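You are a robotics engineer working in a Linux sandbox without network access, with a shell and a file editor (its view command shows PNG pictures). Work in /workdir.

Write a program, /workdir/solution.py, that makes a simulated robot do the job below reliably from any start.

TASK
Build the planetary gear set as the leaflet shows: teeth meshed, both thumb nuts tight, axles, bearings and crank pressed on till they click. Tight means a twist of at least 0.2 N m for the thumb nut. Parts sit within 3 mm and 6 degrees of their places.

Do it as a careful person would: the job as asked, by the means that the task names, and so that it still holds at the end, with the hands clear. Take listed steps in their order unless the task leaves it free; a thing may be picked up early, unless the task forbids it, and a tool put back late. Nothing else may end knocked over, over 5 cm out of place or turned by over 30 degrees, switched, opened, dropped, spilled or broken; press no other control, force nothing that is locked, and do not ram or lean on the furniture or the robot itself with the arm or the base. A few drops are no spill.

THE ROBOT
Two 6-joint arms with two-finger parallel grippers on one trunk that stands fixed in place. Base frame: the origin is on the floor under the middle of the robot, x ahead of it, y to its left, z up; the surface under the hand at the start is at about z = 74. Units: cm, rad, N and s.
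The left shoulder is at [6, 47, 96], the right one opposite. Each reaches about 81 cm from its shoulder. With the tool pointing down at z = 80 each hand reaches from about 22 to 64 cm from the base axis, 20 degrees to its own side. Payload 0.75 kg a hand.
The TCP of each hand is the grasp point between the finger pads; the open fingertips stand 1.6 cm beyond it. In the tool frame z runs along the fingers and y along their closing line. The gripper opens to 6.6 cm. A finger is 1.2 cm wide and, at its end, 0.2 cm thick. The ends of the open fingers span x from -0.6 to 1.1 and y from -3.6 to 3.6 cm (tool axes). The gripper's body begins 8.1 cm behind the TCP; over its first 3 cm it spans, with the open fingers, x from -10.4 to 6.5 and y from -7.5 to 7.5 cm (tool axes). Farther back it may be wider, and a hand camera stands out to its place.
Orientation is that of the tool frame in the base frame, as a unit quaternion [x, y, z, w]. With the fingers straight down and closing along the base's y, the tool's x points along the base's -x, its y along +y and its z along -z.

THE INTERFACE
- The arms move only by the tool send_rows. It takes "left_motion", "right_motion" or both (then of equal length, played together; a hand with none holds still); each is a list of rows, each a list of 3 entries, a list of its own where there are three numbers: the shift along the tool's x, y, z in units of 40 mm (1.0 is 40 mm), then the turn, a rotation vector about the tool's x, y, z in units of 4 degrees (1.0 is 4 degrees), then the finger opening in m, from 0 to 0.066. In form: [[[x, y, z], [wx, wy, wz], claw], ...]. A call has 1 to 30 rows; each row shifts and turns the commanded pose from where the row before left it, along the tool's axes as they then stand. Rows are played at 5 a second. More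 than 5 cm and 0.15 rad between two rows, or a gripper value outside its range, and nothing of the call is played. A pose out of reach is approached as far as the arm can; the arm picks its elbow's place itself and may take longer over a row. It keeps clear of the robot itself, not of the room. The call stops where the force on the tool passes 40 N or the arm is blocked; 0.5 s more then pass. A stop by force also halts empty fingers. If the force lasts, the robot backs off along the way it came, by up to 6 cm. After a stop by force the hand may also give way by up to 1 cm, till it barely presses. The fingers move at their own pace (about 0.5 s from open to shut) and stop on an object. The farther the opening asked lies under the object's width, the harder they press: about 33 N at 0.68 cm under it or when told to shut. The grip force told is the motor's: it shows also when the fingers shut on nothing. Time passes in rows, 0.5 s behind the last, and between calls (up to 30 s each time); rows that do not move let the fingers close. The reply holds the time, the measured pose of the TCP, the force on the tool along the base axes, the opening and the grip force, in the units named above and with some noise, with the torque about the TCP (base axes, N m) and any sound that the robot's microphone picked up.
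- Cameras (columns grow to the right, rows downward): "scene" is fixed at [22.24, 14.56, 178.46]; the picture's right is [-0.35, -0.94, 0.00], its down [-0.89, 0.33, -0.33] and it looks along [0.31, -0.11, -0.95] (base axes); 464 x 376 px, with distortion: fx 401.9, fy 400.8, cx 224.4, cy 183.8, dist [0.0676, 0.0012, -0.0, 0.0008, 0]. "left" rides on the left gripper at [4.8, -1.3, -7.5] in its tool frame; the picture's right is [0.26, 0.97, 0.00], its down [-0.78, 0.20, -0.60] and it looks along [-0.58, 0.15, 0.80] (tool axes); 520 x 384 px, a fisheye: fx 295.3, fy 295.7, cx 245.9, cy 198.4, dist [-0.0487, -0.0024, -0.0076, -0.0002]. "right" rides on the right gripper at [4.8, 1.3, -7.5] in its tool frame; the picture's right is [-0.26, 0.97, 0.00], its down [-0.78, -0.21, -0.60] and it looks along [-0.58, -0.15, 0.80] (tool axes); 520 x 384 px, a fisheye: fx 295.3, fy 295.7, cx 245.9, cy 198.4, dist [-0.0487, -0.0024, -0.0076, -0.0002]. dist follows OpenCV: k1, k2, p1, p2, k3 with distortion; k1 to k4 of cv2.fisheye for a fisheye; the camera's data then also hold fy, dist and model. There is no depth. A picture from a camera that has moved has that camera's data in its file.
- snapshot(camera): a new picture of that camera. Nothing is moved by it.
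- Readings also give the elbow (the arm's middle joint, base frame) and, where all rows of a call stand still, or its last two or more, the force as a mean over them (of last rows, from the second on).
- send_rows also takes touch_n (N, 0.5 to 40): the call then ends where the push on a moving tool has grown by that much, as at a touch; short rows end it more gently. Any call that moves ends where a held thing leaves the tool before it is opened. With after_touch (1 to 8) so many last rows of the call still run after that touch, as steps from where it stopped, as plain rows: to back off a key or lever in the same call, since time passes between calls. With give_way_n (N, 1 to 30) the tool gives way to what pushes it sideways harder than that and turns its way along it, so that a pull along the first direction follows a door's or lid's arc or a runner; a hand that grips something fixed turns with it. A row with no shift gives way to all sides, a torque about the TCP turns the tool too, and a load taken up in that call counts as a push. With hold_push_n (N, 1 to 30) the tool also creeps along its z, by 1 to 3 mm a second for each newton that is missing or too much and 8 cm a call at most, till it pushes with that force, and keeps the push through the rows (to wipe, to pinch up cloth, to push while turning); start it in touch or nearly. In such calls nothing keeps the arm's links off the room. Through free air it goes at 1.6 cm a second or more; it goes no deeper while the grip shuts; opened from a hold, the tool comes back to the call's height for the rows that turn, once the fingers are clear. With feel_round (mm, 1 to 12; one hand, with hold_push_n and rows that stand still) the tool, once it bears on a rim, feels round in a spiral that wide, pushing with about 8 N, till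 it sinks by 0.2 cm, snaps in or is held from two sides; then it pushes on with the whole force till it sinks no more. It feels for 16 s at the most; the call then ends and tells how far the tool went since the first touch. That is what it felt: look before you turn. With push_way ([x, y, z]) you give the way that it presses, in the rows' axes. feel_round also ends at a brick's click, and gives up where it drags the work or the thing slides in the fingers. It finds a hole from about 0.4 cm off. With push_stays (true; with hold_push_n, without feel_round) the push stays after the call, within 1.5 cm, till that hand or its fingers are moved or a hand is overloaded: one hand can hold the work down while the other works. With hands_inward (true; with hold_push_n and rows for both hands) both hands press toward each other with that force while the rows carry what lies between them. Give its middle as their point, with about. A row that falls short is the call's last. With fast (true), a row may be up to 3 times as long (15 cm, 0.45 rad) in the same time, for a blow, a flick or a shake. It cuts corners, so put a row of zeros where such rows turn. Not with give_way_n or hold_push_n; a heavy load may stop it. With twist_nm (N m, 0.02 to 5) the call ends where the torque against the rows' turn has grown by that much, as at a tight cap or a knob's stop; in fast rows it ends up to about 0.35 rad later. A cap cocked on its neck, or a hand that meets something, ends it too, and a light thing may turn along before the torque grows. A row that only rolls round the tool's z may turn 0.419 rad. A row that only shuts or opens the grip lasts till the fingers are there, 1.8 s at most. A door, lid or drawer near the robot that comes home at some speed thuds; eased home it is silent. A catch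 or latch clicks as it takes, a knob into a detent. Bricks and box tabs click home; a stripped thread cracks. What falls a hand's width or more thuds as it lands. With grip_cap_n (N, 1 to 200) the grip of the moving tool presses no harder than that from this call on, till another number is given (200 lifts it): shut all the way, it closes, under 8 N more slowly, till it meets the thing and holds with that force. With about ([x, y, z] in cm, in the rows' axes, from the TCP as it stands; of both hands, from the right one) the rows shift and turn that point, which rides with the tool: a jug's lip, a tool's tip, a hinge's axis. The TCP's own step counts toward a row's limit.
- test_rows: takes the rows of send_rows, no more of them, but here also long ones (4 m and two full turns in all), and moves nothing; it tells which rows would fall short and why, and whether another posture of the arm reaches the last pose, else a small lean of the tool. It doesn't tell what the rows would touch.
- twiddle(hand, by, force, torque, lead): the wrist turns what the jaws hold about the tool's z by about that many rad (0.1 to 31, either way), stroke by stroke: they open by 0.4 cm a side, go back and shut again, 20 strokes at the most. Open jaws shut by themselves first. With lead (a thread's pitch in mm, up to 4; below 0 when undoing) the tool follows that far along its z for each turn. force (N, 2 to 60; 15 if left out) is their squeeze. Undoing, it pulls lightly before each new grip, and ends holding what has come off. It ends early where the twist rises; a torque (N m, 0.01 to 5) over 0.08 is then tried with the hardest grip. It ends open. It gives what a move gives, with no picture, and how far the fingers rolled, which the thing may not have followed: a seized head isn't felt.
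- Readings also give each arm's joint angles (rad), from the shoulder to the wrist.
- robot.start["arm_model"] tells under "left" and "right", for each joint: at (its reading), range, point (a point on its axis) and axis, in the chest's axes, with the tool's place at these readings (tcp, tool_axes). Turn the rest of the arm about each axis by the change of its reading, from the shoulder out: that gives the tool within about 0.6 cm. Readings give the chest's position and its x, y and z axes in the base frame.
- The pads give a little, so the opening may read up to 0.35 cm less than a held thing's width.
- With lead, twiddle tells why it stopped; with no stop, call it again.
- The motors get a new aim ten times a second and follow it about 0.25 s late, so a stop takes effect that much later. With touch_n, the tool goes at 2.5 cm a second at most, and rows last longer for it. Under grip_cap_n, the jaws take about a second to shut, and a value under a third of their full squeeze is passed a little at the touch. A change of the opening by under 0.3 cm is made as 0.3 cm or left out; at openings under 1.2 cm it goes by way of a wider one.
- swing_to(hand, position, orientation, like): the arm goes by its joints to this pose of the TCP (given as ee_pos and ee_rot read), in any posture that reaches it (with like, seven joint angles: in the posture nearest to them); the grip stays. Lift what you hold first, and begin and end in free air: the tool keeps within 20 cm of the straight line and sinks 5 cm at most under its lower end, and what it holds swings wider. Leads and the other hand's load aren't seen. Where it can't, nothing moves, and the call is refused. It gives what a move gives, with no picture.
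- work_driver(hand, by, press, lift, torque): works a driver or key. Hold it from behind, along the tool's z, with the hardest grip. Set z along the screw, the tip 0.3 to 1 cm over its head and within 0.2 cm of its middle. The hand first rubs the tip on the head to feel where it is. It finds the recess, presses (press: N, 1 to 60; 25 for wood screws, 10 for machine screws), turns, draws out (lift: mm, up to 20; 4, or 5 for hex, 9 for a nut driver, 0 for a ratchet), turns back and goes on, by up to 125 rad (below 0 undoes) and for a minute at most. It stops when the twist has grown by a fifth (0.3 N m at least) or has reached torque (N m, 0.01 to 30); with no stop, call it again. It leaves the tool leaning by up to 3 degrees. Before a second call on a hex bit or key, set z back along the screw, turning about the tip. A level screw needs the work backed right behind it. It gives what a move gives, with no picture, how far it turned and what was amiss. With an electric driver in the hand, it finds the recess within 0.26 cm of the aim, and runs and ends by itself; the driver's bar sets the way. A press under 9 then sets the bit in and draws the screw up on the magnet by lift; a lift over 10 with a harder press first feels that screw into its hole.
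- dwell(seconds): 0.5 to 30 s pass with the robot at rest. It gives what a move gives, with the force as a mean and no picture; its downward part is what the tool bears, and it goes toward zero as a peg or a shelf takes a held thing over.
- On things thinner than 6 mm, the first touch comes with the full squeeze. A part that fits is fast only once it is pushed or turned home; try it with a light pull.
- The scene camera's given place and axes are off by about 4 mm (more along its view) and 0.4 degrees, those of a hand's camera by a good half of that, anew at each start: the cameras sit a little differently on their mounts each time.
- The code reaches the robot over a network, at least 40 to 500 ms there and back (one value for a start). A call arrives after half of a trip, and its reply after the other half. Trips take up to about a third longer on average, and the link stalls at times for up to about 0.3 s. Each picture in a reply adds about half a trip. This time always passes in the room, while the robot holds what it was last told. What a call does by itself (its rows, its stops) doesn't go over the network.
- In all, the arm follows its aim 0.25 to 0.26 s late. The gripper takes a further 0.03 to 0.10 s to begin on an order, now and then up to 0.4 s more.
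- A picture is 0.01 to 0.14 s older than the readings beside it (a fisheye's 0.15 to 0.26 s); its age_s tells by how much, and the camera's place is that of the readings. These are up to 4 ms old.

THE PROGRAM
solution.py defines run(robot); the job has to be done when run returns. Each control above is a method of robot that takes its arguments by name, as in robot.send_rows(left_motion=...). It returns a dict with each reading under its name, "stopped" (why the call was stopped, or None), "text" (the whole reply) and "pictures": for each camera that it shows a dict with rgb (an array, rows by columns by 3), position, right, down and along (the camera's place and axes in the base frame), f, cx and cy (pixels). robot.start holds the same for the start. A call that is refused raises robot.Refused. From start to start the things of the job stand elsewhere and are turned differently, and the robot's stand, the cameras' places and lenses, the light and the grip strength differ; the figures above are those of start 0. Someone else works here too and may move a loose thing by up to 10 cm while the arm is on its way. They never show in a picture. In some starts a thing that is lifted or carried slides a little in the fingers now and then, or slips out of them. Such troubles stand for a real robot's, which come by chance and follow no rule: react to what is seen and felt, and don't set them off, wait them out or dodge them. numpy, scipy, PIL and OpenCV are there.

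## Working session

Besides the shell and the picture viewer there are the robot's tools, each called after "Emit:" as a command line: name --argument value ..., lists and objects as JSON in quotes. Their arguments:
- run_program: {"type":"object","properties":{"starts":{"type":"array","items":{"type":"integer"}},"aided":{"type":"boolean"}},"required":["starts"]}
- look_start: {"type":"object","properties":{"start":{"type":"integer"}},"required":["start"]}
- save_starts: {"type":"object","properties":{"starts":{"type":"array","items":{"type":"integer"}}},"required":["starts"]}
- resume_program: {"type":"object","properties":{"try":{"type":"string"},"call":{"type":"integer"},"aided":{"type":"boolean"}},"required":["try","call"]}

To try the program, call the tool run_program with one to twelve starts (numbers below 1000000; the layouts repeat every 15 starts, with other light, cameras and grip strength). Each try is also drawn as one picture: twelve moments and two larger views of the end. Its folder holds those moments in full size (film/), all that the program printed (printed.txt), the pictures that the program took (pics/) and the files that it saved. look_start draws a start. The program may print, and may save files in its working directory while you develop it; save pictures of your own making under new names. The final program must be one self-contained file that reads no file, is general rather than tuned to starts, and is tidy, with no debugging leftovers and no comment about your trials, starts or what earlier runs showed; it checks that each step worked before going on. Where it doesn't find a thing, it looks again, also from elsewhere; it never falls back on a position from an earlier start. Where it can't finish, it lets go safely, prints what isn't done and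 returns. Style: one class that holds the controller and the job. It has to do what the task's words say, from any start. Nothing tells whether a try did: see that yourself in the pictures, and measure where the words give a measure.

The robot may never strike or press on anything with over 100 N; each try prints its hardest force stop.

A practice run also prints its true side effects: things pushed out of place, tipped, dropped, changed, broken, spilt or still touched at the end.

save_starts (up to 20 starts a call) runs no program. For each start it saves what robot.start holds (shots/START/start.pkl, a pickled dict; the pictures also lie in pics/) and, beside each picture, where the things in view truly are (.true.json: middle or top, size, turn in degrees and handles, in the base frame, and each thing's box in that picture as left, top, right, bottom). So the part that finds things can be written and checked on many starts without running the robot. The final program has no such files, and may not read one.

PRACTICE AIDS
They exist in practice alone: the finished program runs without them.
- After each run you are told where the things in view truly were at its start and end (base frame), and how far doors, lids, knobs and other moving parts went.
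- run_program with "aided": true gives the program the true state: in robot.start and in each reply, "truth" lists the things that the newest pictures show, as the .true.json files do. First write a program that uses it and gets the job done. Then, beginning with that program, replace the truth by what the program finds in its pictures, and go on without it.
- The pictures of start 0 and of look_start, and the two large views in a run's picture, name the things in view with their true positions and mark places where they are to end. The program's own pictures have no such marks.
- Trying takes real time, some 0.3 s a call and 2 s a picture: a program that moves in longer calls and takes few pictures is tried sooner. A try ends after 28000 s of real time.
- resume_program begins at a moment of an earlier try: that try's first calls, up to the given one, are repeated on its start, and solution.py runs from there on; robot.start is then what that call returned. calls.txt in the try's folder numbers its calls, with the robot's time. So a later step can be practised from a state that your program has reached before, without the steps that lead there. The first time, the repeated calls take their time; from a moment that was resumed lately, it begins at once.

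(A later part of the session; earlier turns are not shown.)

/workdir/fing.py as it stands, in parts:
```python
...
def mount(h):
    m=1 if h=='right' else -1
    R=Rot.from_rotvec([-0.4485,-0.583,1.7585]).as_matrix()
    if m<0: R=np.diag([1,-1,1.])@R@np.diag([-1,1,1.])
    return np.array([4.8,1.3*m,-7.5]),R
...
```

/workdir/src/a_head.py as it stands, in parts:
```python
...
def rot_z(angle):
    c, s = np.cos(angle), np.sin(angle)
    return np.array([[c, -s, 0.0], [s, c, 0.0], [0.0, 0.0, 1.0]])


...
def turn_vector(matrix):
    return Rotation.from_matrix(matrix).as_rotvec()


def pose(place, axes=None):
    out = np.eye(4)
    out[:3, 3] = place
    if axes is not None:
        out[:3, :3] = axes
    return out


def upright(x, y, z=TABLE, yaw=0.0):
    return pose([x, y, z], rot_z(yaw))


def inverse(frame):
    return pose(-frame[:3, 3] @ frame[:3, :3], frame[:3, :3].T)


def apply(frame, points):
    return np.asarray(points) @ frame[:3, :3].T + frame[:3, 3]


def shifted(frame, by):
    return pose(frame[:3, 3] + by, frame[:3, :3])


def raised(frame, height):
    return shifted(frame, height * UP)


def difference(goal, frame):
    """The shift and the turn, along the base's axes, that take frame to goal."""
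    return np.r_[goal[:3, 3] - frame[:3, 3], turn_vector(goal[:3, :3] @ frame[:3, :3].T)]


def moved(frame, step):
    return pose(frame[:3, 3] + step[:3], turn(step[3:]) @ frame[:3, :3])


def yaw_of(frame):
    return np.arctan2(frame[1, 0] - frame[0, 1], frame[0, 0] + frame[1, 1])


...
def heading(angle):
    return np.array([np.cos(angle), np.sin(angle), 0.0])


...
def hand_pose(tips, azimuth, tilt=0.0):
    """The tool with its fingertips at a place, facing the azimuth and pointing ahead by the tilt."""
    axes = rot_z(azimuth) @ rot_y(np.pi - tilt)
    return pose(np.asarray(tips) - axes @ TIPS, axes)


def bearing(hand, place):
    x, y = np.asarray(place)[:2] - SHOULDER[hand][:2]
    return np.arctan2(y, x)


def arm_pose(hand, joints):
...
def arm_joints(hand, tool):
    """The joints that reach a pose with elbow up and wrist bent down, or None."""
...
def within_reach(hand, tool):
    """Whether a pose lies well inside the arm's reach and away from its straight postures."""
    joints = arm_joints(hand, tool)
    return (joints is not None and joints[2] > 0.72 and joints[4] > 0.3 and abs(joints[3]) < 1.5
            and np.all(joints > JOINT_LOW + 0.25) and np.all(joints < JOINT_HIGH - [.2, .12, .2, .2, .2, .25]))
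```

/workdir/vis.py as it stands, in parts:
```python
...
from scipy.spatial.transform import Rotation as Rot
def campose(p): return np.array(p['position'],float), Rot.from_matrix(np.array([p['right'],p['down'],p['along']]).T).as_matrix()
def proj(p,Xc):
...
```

```bash
cd /workdir && cat > src/b_shapes.py <<'E'
# ---------------------------------------------------------------- the parts

def circle(radius, x=0.0, y=0.0, count=36):
    angle = np.arange(count) * 2 * np.pi / count
    return np.c_[x + radius * np.cos(angle), y + radius * np.sin(angle)]


def polygon(corners, spacing):
    corners = np.asarray(corners, float)
    sides = zip(corners, np.roll(corners, -1, axis=0))
    return np.vstack([np.linspace(a, b, max(1, round(np.linalg.norm(b - a) / spacing)), endpoint=False)
                      for a, b in sides])


def rectangle(half_x, half_y, spacing):
    return polygon([[half_x, half_y], [-half_x, half_y], [-half_x, -half_y], [half_x, -half_y]], spacing)


def toothed(count, flank, spacing):
    """A gear's outline with a tooth on the x axis; flank lists (radius, half width) from root to tip."""
    flank = np.asarray(flank, float)
    tooth = np.vstack([flank * [1, -1], flank[::-1]])
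    return polygon(np.vstack([tooth @ rot_z(2 * np.pi * k / count)[:2, :2].T for k in range(count)]), spacing)


def shape(colour, solids, marks=()):
    """A part as the cameras see it, standing on z = 0.

    Solids are prisms (outlines, bottom, top) of one colour. Marks are level outlines
    (points, height, colour) with that colour on their left.
    """
    return {"colour": colour, "solids": solids, "marks": list(marks),
            "radius": max(np.linalg.norm(lines[0], axis=1).max() for lines, _, _ in solids),
            "height": max(top for _, _, top in solids)}


PLATE_TOP = 1.4
POST_TOP = 7.8
POSTS = np.array([[8.0, 0.0, 0.0], [-8.0, 0.0, 0.0]])
AXLES = np.array([[3.6, 0.0, 0.0], [-3.6, 0.0, 0.0], [0.0, 3.6, 0.0], [0.0, -3.6, 0.0]])
PINION = toothed(12, [[1.4, .23], [1.8, .19], [2.03, .07]], 0.16)
SEAL = [(circle(0.92), 0.7, "dark"), (circle(0.6, count=20)[::-1], 0.7, "dark")]
SHAPES = {
    "plate": shape("grey", [([rectangle(9.8, 7.2, 0.45)], 0, PLATE_TOP)],
                   [(circle(0.4, x, y, 14), PLATE_TOP, "dark") for x, y, _ in AXLES]),
    "bearing": shape(None, [([circle(1.1)], 0, 0.7)], SEAL),
    "axle": shape("grey", [([circle(0.4, count=16)], 0, 4.2), ([circle(0.65, count=24)], 1.2, 1.4)]),
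    "ring": shape("blue", [([circle(6.6, count=120), toothed(36, [[5.76, .26], [5.15, .08]], 0.3)[::-1]], 0, 1.4)]),
    "planet": shape("yellow", [([PINION], 0, 1.0), ([circle(0.9)], 1.0, 2.6)],
                    [(circle(0.43, count=20), 2.6, "dark")]),
    "sun": shape("red", [([PINION], 0.6, 1.6), ([circle(0.9)], 1.6, 3.2)]),
    "sleeve": shape("white", [([circle(0.9)], 0, 3.4)], [(circle(0.45, count=20), 3.4, "dark")]),
    "bridge": shape("orange", [([rectangle(9.4, 1.6, 0.4)], 0, 1.0)],
                    [(circle(0.45, x, 0, 14), 1.0, "dark") for x, _, _ in POSTS]),
    "nut": shape("dark", [([circle(1.45)], 0, 1.4)], [(circle(0.62, count=20)[::-1], 1.4, "dark")]),
    "collar": shape("green", [([circle(0.8)], 0, 1.1)], [(circle(0.43, count=20), 1.1, "dark")]),
    "crank": shape("green", [([circle(2.6, count=60)], 0, 1.6)]),
    "knob": shape("purple", [([circle(0.75)], 0, 2.6)]),
}


def finger_sections(opening, side):
    """The corners of one finger's cross-sections from its end to its root, in the tool frame."""
    sections = [(0.0, -0.2, 0.82, 0.1), (2.5, -1.1, 1.3, 1.35), (5.0, -2.1, 2.0, 2.55), (5.8, -2.4, 2.85, 2.85),
                (6.6, -2.7, 3.1, 3.0), (7.5, -2.6, 2.6, 3.0), (9.3, -2.1, 2.1, 3.0)]
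    return np.array([[[x, side * (opening / 2 + y), TIPS[2] - depth]
                      for x, y in ((back, .1 * depth), (front, .1 * depth), (front, outer), (back, outer))]
                     for depth, back, front, outer in sections])


def hand_points(hand, opening):
    """Points all over the fingers, the gripper's body and its camera, in the tool frame."""
    points = []
    for side in (1, -1):
        sections = finger_sections(opening, side)
        rings = np.concatenate([np.linspace(sections, np.roll(sections, 1, axis=1), 4, endpoint=False)[k]
                                for k in range(4)], axis=1)
        points.append(np.linspace(rings[:-1], rings[1:], 3, endpoint=False).reshape(-1, 3))
    points.append([[x, y, -7.8] for x in (-2.5, 0, 2.5) for y in np.arange(-7.5, 7.6, 1.5)])
    points.append([[x, 1.3 * MIRROR[hand] + y, z] for x, z in ((4, -8), (5, -7.4), (6.4, -8.6)) for y in (-1, 0, 1)])
    points.append([[x, y, -10.5] for x in (-5, -8, -10.5) for y in (-2.5, 0, 2.5)])
    return np.vstack(points)


def finger_outline(hand):
    """Points and tangents on the edges of the open fingers' ends, in the tool frame."""
    points, tangents = [], []
    for side in (1, -1):
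        near = side == MIRROR[hand]
        back, front = np.array([-0.2, -0.008, 1.616]), np.array([0.82, -0.008, 1.616])
        edges = [([1.18, 1.09, -0.384], front + [0, 0.136 * near, 0], 12), (front, back, 7),
                 (back, [-1.275, 0.294, -1.384], 14)]
        for start, end, count in edges:
            line = (np.linspace(start, end, count + 4)[2:-2] + [0, OPEN / 2, 0]) * [1, side, 1]
            points.append(line)
            tangents.append(np.tile(side * (line[1] - line[0]), (count, 1)))
    return np.vstack(points), np.vstack(tangents)


E
cat > src/c_vision.py <<'E'
# ---------------------------------------------------------------- seeing

# How much a pixel looks like each colour, from the logarithms of its green and blue shares
# and of its brightness, all counted from the wood of the table.
COLOURS = {
    "grey": lambda g, b, light: 1.6 * np.clip(b, -0.1, 0.5),
    "dark": lambda g, b, light: -light,
    "white": lambda g, b, light: 2.0 * (light + (2 * b - g) / 3),
    "yellow": lambda g, b, light: 1.5 * np.clip(g - b - 1.5 * np.abs(g), -0.25, 0.6),
    "orange": lambda g, b, light: 0.7 * np.clip(-b - 2 * np.abs(g + 0.43), -0.7, 0.9),
    "red": lambda g, b, light: np.clip(-g - 0.1, 0, 0.9),
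    "blue": lambda g, b, light: np.clip(b - 0.3, 0, 1.0),
    "green": lambda g, b, light: np.clip(g - 0.05, 0, 0.8),
    "purple": lambda g, b, light: 1.5 * np.clip(np.minimum(b + 0.1, b - 2 * g), 0, 0.6),
}


def camera_pose(picture):
    axes = np.array([picture["right"], picture["down"], picture["along"]], float).T
    return pose(picture["position"], Rotation.from_matrix(axes).as_matrix())


def project(view, points):
    """The pixels of points that are given in the camera's frame."""
    x, y, z = np.moveaxis(points, -1, 0)
    k = view["dist"]
    if view["model"] == "fisheye":
        off = np.hypot(x, y) + 1e-12
        angle = np.minimum(np.arctan2(off, z), 1.3)
        a2 = angle ** 2
        scale = angle * (1 + a2 * (k[0] + a2 * (k[1] + a2 * (k[2] + a2 * k[3])))) / off
        x, y = x * scale, y * scale
    else:
        x, y = x / z, y / z
        r2 = x * x + y * y
        scale = 1 + r2 * (k[0] + r2 * (k[1] + r2 * k[4]))
        x, y = (x * scale + 2 * k[2] * x * y + k[3] * (r2 + 2 * x * x),
                y * scale + k[2] * (r2 + 2 * y * y) + 2 * k[3] * x * y)
    return np.stack([view["f"] * x + view["cx"], view["fy"] * y + view["cy"]], axis=-1)


def pixels_of(view, points):
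    return project(view, apply(inverse(view["eye"]), points))


def on_level(view, pixels, height):
    """Where the rays through pixels meet the level of that height."""
    lens = np.array([[view["f"], 0, view["cx"]], [0, view["fy"], view["cy"]], [0, 0, 1]])
    undistort = cv2.fisheye.undistortPoints if view["model"] == "fisheye" else cv2.undistortPoints
    flat = undistort(np.asarray(pixels, float).reshape(-1, 1, 2), lens, np.asarray(view["dist"], float))[:, 0]
    rays = np.c_[flat, np.ones(len(flat))] @ view["eye"][:3, :3].T
    origin = view["eye"][:3, 3]
    return origin + rays * ((height - origin[2]) / np.minimum(rays[:, 2], -1e-3))[:, None]


def sample(image, pixels, outside=None):
    grid = pixels.reshape(len(pixels), -1, 2).astype(np.float32)
    border = cv2.BORDER_REPLICATE if outside is None else cv2.BORDER_CONSTANT
    values = cv2.remap(image, grid, None, cv2.INTER_LINEAR, borderMode=border, borderValue=outside or 0)
    return values.reshape(pixels.shape[:-1] + image.shape[2:])


def make_view(picture, eye):
    """A picture made ready for measuring, taken from the pose eye."""
    view = {key: picture[key] for key in ("f", "fy", "cx", "cy", "dist", "model")}
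    smooth = cv2.GaussianBlur(np.asarray(picture["rgb"], np.float32), (0, 0), 0.7)
    rows, columns = np.indices(smooth.shape[:2])
    blind = np.hypot(columns - view["cx"], rows - view["cy"]) > 0.94 * view["f"]
    view.update(eye=eye, rgb=smooth, wood=np.zeros(3), maps={}, blind=blind.astype(np.uint8) * 255)
    return view


def wood_colour(view):
    """The logarithm of the table's colour in a view, or None where too little of it shows."""
    grid = np.stack(np.meshgrid(np.arange(42.0, 74), np.arange(-55.0, 55), [TABLE]), axis=-1).reshape(-1, 3)
    pixels = pixels_of(view, grid)
    colours = sample(view["rgb"], pixels)[sample(view["blind"], pixels, 255) == 0]
    colours = colours[(colours[:, 0] > 1.25 * colours[:, 2]) & (colours[:, 0] > 70) & (colours[:, 0] < 250)]
    return np.log(np.median(colours, axis=0) + 12) if len(colours) > 60 else None


def shares(view):
    if "shares" not in view["maps"]:
        red, green, blue = np.moveaxis((np.log(view["rgb"] + 12) - view["wood"]).astype(np.float32), -1, 0)
        view["maps"]["shares"] = green - red, blue - red, (red + green + blue) / 3
    return view["maps"]["shares"]


def colour_map(view, colour):
    if colour not in view["maps"]:
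        view["maps"][colour] = COLOURS[colour](*shares(view))
    return view["maps"][colour]


def fill(mask, outlines):
    cv2.fillPoly(mask, [np.round(np.clip(line, -3000, 3000) * 16).astype(np.int32) for line in outlines],
                 255, shift=4)


def paint(view, part, frame, mask=None):
    """Marks the pixels that a part covers."""
    mask = np.zeros_like(view["blind"]) if mask is None else mask
    seen = inverse(view["eye"]) @ frame
    for lines, bottom, top in part["solids"]:
        low, high = ([project(view, apply(seen, np.c_[line, np.full(len(line), z)])) for line in lines]
                     for z in (bottom, top))
        for share in np.linspace(0, 1, int(min(np.abs(high[0] - low[0]).max() / 1.5, 80)) + 2):
            fill(mask, [a + share * (b - a) for a, b in zip(low, high)])
    return mask


def paint_fingers(view, mount, opening):
    """Marks the pixels that the fingers of a camera's own hand cover."""
    mask = np.zeros_like(view["blind"])
    for side in (1, -1):
        sections = finger_sections(opening, side)
        pixels = project(view, apply(inverse(mount), np.linspace(sections, np.roll(sections, 1, axis=1), 4)))
        for k in range(len(sections) - 1):
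            fill(mask, [cv2.convexHull(pixels[:, k:k + 2].reshape(-1, 2).astype(np.float32))[:, 0]])
    return mask


def edge_pixels(view, seen, points, tangents):
    """The pixels of edge points, and the directions there from the edges' left to their right."""
    pixels = project(view, apply(seen, points))
    along = project(view, apply(seen, points + 0.01 * tangents)) - pixels
    along /= np.linalg.norm(along, axis=1, keepdims=True) + 1e-12
    return pixels, np.c_[-along[:, 1], along[:, 0]]


def outline(view, part, frame):
    """The points, tangents and colours of the edges that a part shows to a view."""
    seen = inverse(view["eye"]) @ frame
    eye = inverse(seen)[:3, 3]
    pieces = []

    def level(line, heights):
        along = np.roll(line, -1, axis=0) - np.roll(line, 1, axis=0)
        along /= np.linalg.norm(along, axis=1, keepdims=True)
        return np.c_[line, np.broadcast_to(heights, len(line))], np.c_[along, np.zeros(len(line))]

    for lines, bottom, top in part["solids"] if part["colour"] else ():
        for line in lines:
            points, along = level(line, top)
            facing = ((eye - points) * np.cross(along, UP)).sum(axis=1)
            points[facing > 0, 2] = bottom
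            pieces.append((points, along))
            heights = np.arange(bottom + 0.12, top - 0.05, 0.16)
            for k in np.flatnonzero((facing > 0) != (np.roll(facing, 1) > 0)) if len(line) <= 60 else ():
                corner = line[k] if abs(facing[k]) < abs(facing[k - 1]) else line[k - 1]
                pieces.append((np.c_[np.tile(corner, (len(heights), 1)), heights],
                               np.tile(-UP if facing[k] > 0 else UP, (len(heights), 1))))
    edges = []
    if pieces:
        points, tangents = (np.vstack(column) for column in zip(*pieces))
        pixels, normals = edge_pixels(view, seen, points, tangents)
        covered = paint(view, part, frame)
        keep = (sample(covered, pixels + 2.2 * normals) < 60) & (sample(covered, pixels - 1.2 * normals) > 190)
        edges.append((points[keep], tangents[keep], np.full(keep.sum(), part["colour"], object)))
    for line, height, colour in part["marks"]:
        edges.append((*level(line, height), np.full(len(line), colour, object)))
    return tuple(np.concatenate(column) for column in zip(*edges))


def contrast(view, colours, inner, outer):
    out = np.zeros(inner.shape[:-1], np.float32)
    for colour in set(colours):
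        mine = colours == colour
        out[mine] = sample(colour_map(view, colour), inner[mine]) - sample(colour_map(view, colour), outer[mine])
    return out


def find_edges(view, colours, pixels, normals, reach):
    """How far along each normal the best edge lies, and whether there is one."""
    steps = np.arange(-reach, reach + 0.01, 0.5)
    line = pixels[:, None] + steps[:, None] * normals[:, None]
    drop = contrast(view, colours, line - normals[:, None], line + normals[:, None])
    best = np.argmax(np.minimum(drop, 0.25 + 0.3 * drop) * (1 - 0.3 * (steps / reach) ** 2), axis=1)
    across = steps[best, None] + np.arange(-2.5, 2.51, 0.5)
    profile = sample(view["rgb"], pixels[:, None] + across[..., None] * normals[:, None])
    change = profile[:, :1] - profile[:, -1:]
    inside = ((profile - profile[:, -1:]) * change).sum(axis=2) / ((change ** 2).sum(axis=2) + 1e-6)
    offsets = steps[best] + 0.5 * np.clip(inside[:, 1:-1], 0, 1).sum(axis=1) - 2.25
    return offsets, drop[np.arange(len(best)), best] > 0.09


def best_shift(view, colours, pixels, normals, reach):
    """The shift in the picture that lays an outline best onto edges."""
    steps = np.linspace(-reach, reach, 2 * int(reach / 1.5) + 1)
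    shifts = np.stack(np.meshgrid(steps, steps), axis=-1).reshape(-1, 2)
    grid = pixels[:, None] + shifts
    drop = contrast(view, colours, grid - 1.5 * normals[:, None], grid + 1.5 * normals[:, None])
    score = np.clip(drop, -0.1, 0.4).sum(axis=0) * (1 - 0.15 * (shifts ** 2).sum(axis=1) / reach ** 2)
    return shifts[np.argmax(score)]


def fit_edges(view, edges_at, guess, spread, search=0, blind=None):
    """Moves a frame until its edges lie on those of the picture.

    spread is how far the guess may be off along and about the base's axes, search how many pixels
    it may be off. Gives the frame, the share of the edge points in sight that were found, their
    number, and the information (inverse covariance) that the picture held about the frame.
    """
    blind = view["blind"] if blind is None else view["blind"] | blind
    blind = cv2.dilate(blind, np.ones((5, 5), np.uint8))
    prior = np.diag(1 / np.asarray(spread, float) ** 2)
    to_eye, frame = inverse(view["eye"]), guess
    for stage, reach in enumerate(([search] if search else []) + [5, 3, 2, 2]):
        points, tangents, colours = edges_at(frame)
        pixels, normals = edge_pixels(view, to_eye @ frame, points, tangents) if len(points) else (points, points)
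        shown = sample(blind, pixels, 255) == 0 if len(points) else np.zeros(0, bool)
        if shown.sum() < 8:
            return guess, 0.0, 0, np.zeros((6, 6))
        points, colours, pixels, normals = points[shown], colours[shown], pixels[shown], normals[shown]
        if search and stage == 0:
            goals, found = pixels + best_shift(view, colours, pixels, normals, search), np.ones(len(points), bool)
        else:
            offsets, found = find_edges(view, colours, pixels, normals, reach)
            goals = pixels + offsets[:, None] * normals
        trust = found / (0.25 ** 2 * max(1.0, found.sum() / 20))
        for _ in range(4):
            world = apply(frame, points)
            pixels = project(view, apply(to_eye, world))
            miss = ((goals - pixels) * normals).sum(axis=1)
            slope = np.stack([((project(view, apply(to_eye, world + 1e-3 * axis)) - pixels) * normals).sum(axis=1)
                              for axis in np.eye(3)], axis=1) / 1e-3
            slope = np.c_[slope, np.cross(world - frame[:3, 3], slope)]
            weight = trust / (1 + (miss / (0.35 * reach if reach > 2 else 0.7)) ** 2) ** 2
            information = slope.T @ (slope * weight[:, None])
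            pull = slope.T @ (weight * miss) + prior @ difference(guess, frame)
            frame = moved(frame, np.linalg.solve(information + prior, pull))
    good = found & (np.abs(miss) < 0.9)
    return frame, good.mean(), int(good.sum()), information


def fit_part(view, part, guess, spread, search=0, blind=None):
    return fit_edges(view, lambda frame: outline(view, part, frame), guess, spread, search, blind)


E
cat > src/d_control.py <<'E'
class GearSetBuilder:
    """The controller of both arms and the job."""

    def __init__(self, robot):
        self.robot = robot
        self.reply = robot.start
        self.aim = {hand: self.reading(hand) for hand in SHOULDER}
        self.claw = {hand: OPEN for hand in SHOULDER}
        self.lead = {hand: np.zeros(6) for hand in SHOULDER}
        self.given_mount = {hand: inverse(self.reading(hand)) @ camera_pose(robot.start["pictures"][hand])
                            for hand in SHOULDER}
        self.mount = dict(self.given_mount)
        self.joint_error = {hand: np.zeros(6) for hand in SHOULDER}
        self.place_error = {hand: np.zeros(3) for hand in SHOULDER}
        self.wood = {}
        self.sounds = []

    # ------------------------------------------------------------ moving

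    def reading(self, hand):
        """The tool's pose as the motors tell it."""
        return pose(self.reply[hand + "_ee_pos"], Rotation.from_quat(self.reply[hand + "_ee_rot"]).as_matrix())

    def motor_joints(self, hand, reading):
        joints = arm_joints(hand, reading)
        return np.array(self.reply[hand + "_joint angles"])[[0, 1, 3, 4, 5, 6]] if joints is None else joints

    def corrected(self, hand, reading):
        """Where the tool truly is at a reading."""
        joints = self.motor_joints(hand, reading) + self.joint_error[hand]
        return shifted(arm_pose(hand, joints), self.place_error[hand])

    def tool(self, hand):
        return self.corrected(hand, self.reading(hand))

    def tips(self, hand):
        return apply(self.tool(hand), TIPS)

    def opening(self, hand):
        return self.reply[hand + "_gripper_width"]

    def joints_for(self, hand, tool):
        """What the motors read when the tool truly has that pose, or None."""
        joints = arm_joints(hand, shifted(tool, -self.place_error[hand]))
        return None if joints is None else joints - self.joint_error[hand]

    def can_reach(self, hand, tool):
        joints = self.joints_for(hand, tool)
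        return joints is not None and within_reach(hand, arm_pose(hand, joints))

    def note(self, hand, reply, aim=None):
        """Takes in a reply, and keeps track of where each joint's command lies in its dead band."""
        before = self.motor_joints(hand, self.reading(hand))
        commanded = self.motor_joints(hand, self.aim[hand])
        self.reply = reply
        self.aim[hand] = self.reading(hand) if aim is None else aim
        went = self.motor_joints(hand, self.reading(hand)) - before
        lead = self.lead[hand] + self.motor_joints(hand, self.aim[hand]) - commanded - went
        self.lead[hand] = np.clip(lead, -DEAD_BAND, DEAD_BAND)
        return reply

    def play(self, hand, aims, rest=0, **options):
        """Sends the commanded pose through a list of poses, with still rows after them."""
        aims = list(aims) + [aims[-1] if len(aims) else self.aim[hand]] * rest
        for first in range(0, len(aims), 30):
            rows, last = [], self.aim[hand]
            for aim in aims[first:first + 30]:
                step = inverse(last) @ aim
                rows.append([np.round(step[:3, 3] / 4, 7).tolist(),
                             np.round(np.degrees(turn_vector(step[:3, :3])) / 4, 7).tolist(), self.claw[hand] / 100])
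                last = aim
            reply = self.robot.send_rows(**{hand + "_motion": rows}, **options)
            self.note(hand, reply, None if reply["stopped"] else last)
            if reply["stopped"]:
                break
        return self.reply

    def commands(self, hand, goal, pace):
        """The commands that take the tool straight to a pose, ahead of it by the joints' friction."""
        start, now = self.tool(hand), self.motor_joints(hand, self.reading(hand))
        aim = self.motor_joints(hand, self.aim[hand])
        end = self.joints_for(hand, goal)
        if end is None:
            raise RuntimeError("a pose is out of reach")
        lead = self.lead[hand]
        sag = aim - now - lead
        rows = 1.5 * max(np.linalg.norm(goal[:3, 3] - start[:3, 3]) / pace, np.abs(end - now).max() / 0.11,
                         np.linalg.norm(difference(goal, start)[3:]) / 0.1)
        shares_of_way = np.linspace(0, 1, int(np.ceil(max(rows, 1))) + 1)[1:]
        aims, last = [self.aim[hand]], now
        for share in shares_of_way ** 2 * (3 - 2 * shares_of_way):
            between = now + share * (end - now)
            axes = arm_pose(hand, between + self.joint_error[hand])[:3, :3]
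            joints = self.joints_for(hand, pose(start[:3, 3] + share * (goal[:3, 3] - start[:3, 3]), axes))
            joints = between if joints is None else joints
            pull = np.clip((joints - last) / 0.0025, -1, 1)
            lead = lead + np.abs(pull) * np.sign(pull) * np.maximum(0.85 * DEAD_BAND - np.sign(pull) * lead, 0)
            aims += self.bridged(aims[-1], arm_pose(hand, joints + sag + lead))
            last = joints
        return aims[1:]

    @staticmethod
    def bridged(start, end):
        """The poses from one to another in steps that a row may take."""
        step = difference(end, start)
        count = int(max(np.linalg.norm(step[:3]) / 4.8, np.linalg.norm(step[3:]) / 0.145)) + 1
        return [moved(start, step * (k + 1) / count) for k in range(count)]

    def go(self, hand, goal, pace=3.5, rest=0):
        """Moves the tool to a pose, by pace cm a row at the most."""
        return self.play(hand, self.commands(hand, goal, pace), rest)

    def settle(self, hand, goal, level=0.04, height=0.12, point=TIPS):
        """Brings a point of the tool to where the goal has it, against the joints' friction."""
        for _ in range(7):
            tool = self.tool(hand)
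            miss = apply(goal, point) - apply(tool, point)
            if (np.hypot(*miss[:2]) < level and abs(miss[2]) < height
                    and np.linalg.norm(difference(goal, tool)[3:]) < 0.012):
                return True
            self.go(hand, goal, pace=1.5, rest=1)
        return False

    def grip(self, hand, opening, **options):
        self.claw[hand] = float(np.clip(opening, 0, OPEN))
        self.play(hand, [], rest=1, **options)
        return self.opening(hand)

    # ------------------------------------------------------------ looking

    def look(self, camera):
        """A new view; that of a hand knows the tool's pose and leaves out its own fingers."""
        if camera != "scene":
            self.play(camera, [], rest=1)
        picture = self.robot.snapshot(camera=camera)["pictures"][camera]
        if camera == "scene":
            view = make_view(picture, camera_pose(picture))
        else:
            reading = camera_pose(picture) @ inverse(self.given_mount[camera])
            tool = self.corrected(camera, reading)
            view = make_view(picture, tool @ self.mount[camera])
            view.update(reading=reading, tool=tool, rim=view["blind"])
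            view["blind"] = view["rim"] | paint_fingers(view, self.mount[camera], self.opening(camera))
        if self.wood.get(camera) is None:
            self.wood[camera] = wood_colour(view)
        if self.wood[camera] is not None:
            view["wood"] = self.wood[camera]
        return view

    def find_fingers(self, hand, view):
        """Takes the camera's true place on the hand from where it shows the open fingers."""
        points, tangents = finger_outline(hand)
        colours = np.full(len(points), "dark", object)
        local = dict(view, eye=self.given_mount[hand], blind=view["rim"])
        frame, share, _, _ = fit_edges(local, lambda _: (points, tangents, colours), np.eye(4),
                                       [0.4] * 3 + [1e-4] * 3, search=20)
        if share > 0.75:
            self.mount[hand] = inverse(frame) @ self.given_mount[hand]
        return share > 0.75

    def calibrate(self, hand, sights):
        """Fits the errors of the joints' readings to sights (reading, plate in the tool frame, weight)."""
        start = self.corrected(hand, sights[0][0]) @ sights[0][1]

        def misses(x):
            plate = upright(x[9], x[10], TABLE, x[11])
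            out = [x[:6] / [.02, .02, .02, .06, .04, .08], x[6:9] / 0.4]
            for reading, seen in sights:
                tool = shifted(arm_pose(hand, self.motor_joints(hand, reading) + x[:6]), x[6:9])
                out.append(difference(tool @ seen, plate) / ([0.08] * 3 + [0.005] * 3))
            return np.concatenate(out)

        fit = least_squares(misses, np.r_[np.zeros(9), start[:2, 3], yaw_of(start)], loss="soft_l1", f_scale=2)
        self.joint_error[hand], self.place_error[hand] = fit.x[:6], fit.x[6:9]
        return upright(fit.x[9], fit.x[10], TABLE, fit.x[11]), np.sqrt(np.mean(fit.fun[9:] ** 2))

E
cat > build.py <<'E'
import glob
open('/workdir/gear.py','w').write(''.join(open(f).read() for f in sorted(glob.glob('/workdir/src/*.py'))))
E
cat > devrun.py <<'E'
"""Logging proxy, checkpoints."""
import pickle, time, numpy as np, glob, copy, os
np.set_printoptions(precision=2,suppress=True,linewidth=200)
class Proxy:
    def __init__(s,robot,n0=0):
        s.r=robot; s.start=robot.start; s.Refused=robot.Refused; s.n=n0; s.f=open('log.pkl','wb'); pickle.dump(('start',0,{},robot.start),s.f); s.last=robot.start
    def __getattr__(s,name):
        def call(**kw):
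            try: r=getattr(s.r,name)(**kw)
            except s.r.Refused as e:
                pickle.dump((name,s.n,kw,str(e)),s.f); raise
            s.n+=1; s.last=r; pickle.dump((name,s.n,kw,r),s.f); s.f.flush(); return r
        return call
def load(run):
    out=[]; f=open(glob.glob(f'/workdir/runs/{run}*/log.pkl')[0],'rb')
    while True:
        try: out.append(pickle.load(f))
        except EOFError: return out
def state(b): return {k:v for k,v in b.__dict__.items() if k!='robot' and not callable(v)}
def checkpoint(b,name):
    pickle.dump((b.robot.n,state(b)),open(f'ck_{name}.pkl','wb')); say('CHECKPOINT',name,b.robot.n)
def restore(cls,robot,run,name):
    n,st=pickle.load(open(glob.glob(f'/workdir/runs/{run}*/ck_{name}.pkl')[0],'rb'))
    b=cls.__new__(cls); b.__dict__.update(st); b.robot=Proxy(robot,n); return b
def say(*a):
    with open('say.txt','a') as f: print(*a,file=f)
def extra(r):
    return ' | '.join(l for l in r['text'].split('\n') if not l.startswith(('t:','left_','right_','chest','left joints','right joints')))
def truth(b,name=None):
    r=b.robot.snapshot(camera='scene'); return [t for t in r['truth'] if name is None or t['name']==name]
E
cat > solution.py <<'E'
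import sys; sys.path.insert(0,'/workdir')
from gear import *
from devrun import *
def run(robot):
    b=GearSetBuilder(Proxy(robot)); T=robot.start['truth']
    tb=[t for t in T if t['name']=='gear set base'][0]
    plate=upright(*tb['centre'][:2],TABLE,np.radians(tb['yaw']))
    def viewpose(h,c,height,daz=0,tilt=None,back=0):
        az=bearing(h,c)+daz
        for t in np.radians(np.arange(0,50,3) if tilt is None else np.arange(tilt,50,3)):
            tips=np.r_[c[:2],height]-heading(az)*((height-c[2])*np.tan(t+0.35)+back)
            P=hand_pose(tips,az,t)
            if b.can_reach(h,P): return P
    views=[]
    def keep(h,tag):
        v=b.look(h); views.append((h,tag,b.robot.n,v['reading'],b.opening(h))); return v
    for h in ('left','right'):
        m=MIRROR[h]
        b.go(h,hand_pose([46,-60*m,90],0)); say(h,'fingers',b.find_fingers(h,b.look(h)),(b.mount[h]-b.given_mount[h])[:3,3])
        sights=[]
        for height,daz,tilt,back in [(90,0,0,0),(86,0.7,0,2),(86,-0.7,0,2),(94,0,0,5),(85,0,25,-3),(86,0,0,6)]:
            P=viewpose(h,plate[:3,3],height,daz,tilt,back)
            if P is None: continue
            b.go(h,P,rest=1); v=keep(h,'plate')
            f,share,n,I=fit_part(v,SHAPES['plate'],plate,[1,1,1,.06,.06,.08],search=30); say(h,share.round(2),n,difference(f,plate))
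            if share>0.6: sights.append((v['reading'],inverse(v['tool'])@f))
            pl,rms=b.calibrate(h,sights)
        say('cal',h,rms,b.joint_error[h]*1000,b.place_error[h],difference(pl,plate))
        extra_=[('nut',[49.5,-25.5]),('crank',[49,-48]),('knob',[45,-42])] 
        things=[(t['name'],t['centre'][:2]) for t in T if t['name']!='gear set base' and (t['centre'][1]>0)==(h=='left')]+(extra_ if h=='right' else [])
        seen={}
        for name,c in things:
            seen[name]=seen.get(name,0)+1
            if seen[name]>2: continue
            for height,daz in ((84,0),(84,0.6)) if c[0]>60 and h=='right' else ((80,0),(80,0.8),(83,-0.8)):
                P=viewpose(h,np.r_[c,75.5],height,daz)
                if P is None or 0: continue
                if P[1,3]>-22 and h=='right' or abs(P[1,3])<8: P=raised(P,4)
                b.go(h,raised(b.tool(h),max(0,86-b.tips(h)[2]))) ; b.go(h,raised(P,max(0,86-height))); b.go(h,P,rest=1); keep(h,name)
        b.go(h,raised(b.tool(h),6))
        if h=='left': b.go(h,hand_pose([35,40,100],0))
    pickle.dump(views,open('views.pkl','wb')); checkpoint(b,'cal')
E
python3 build.py && python3 -c "
import gear,pickle
from gear import *
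s=pickle.load(open('shots/0/start.pkl','rb')); p=s['pictures']['scene']; v=make_view(p,camera_pose(p)); print(on_level(v,[(327,179.5),(365.5,185.5),(379.5,172),(396,152)],75),wood_colour(v))
class R: start=s
b=GearSetBuilder(R); print(len(b.commands('right',hand_pose([46,-60,90],0),3.5)))
for h in SHOULDER:
    p=s['pictures'][h]; v=make_view(p,camera_pose(p)); v['rim']=v['blind']; print(b.find_fingers(h,v),(b.mount[h]-b.given_mount[h])[:3,3])
"
```

```text
[[ 47.17187369 -24.42494675  75.        ]
 [ 42.03908817 -33.31630373  75.        ]
 [ 44.23790497 -38.58974658  75.        ]
 [ 47.98211024 -45.50033993  75.        ]] [5.3682513 5.1283317 4.7695875]
11
True [-0.02141242  0.01751718 -0.0545579 ]
True [-0.04043539  0.01512417  0.03943882]
```

```bash
cd /workdir && ls && wc -l src/*.py *.py
```

```text
__pycache__
build.py
cal0.py
crop.py
dev.py
devrun.py
fing.py
fit0.py
gear.py
geo.py
handview.py
kin.py
mont.py
pics
runs
shots
solution.py
src
start0
up.py
v
vis.py
  144 src/a_head.py
   99 src/b_shapes.py
  239 src/c_vision.py
  176 src/d_control.py
    2 build.py
   31 cal0.py
   11 crop.py
   40 dev.py
   30 devrun.py
   48 fing.py
   76 fit0.py
  658 gear.py
   11 geo.py
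   18 handview.py
   25 kin.py
   19 mont.py
   42 solution.py
    8 up.py
   25 vis.py
 1702 total
```

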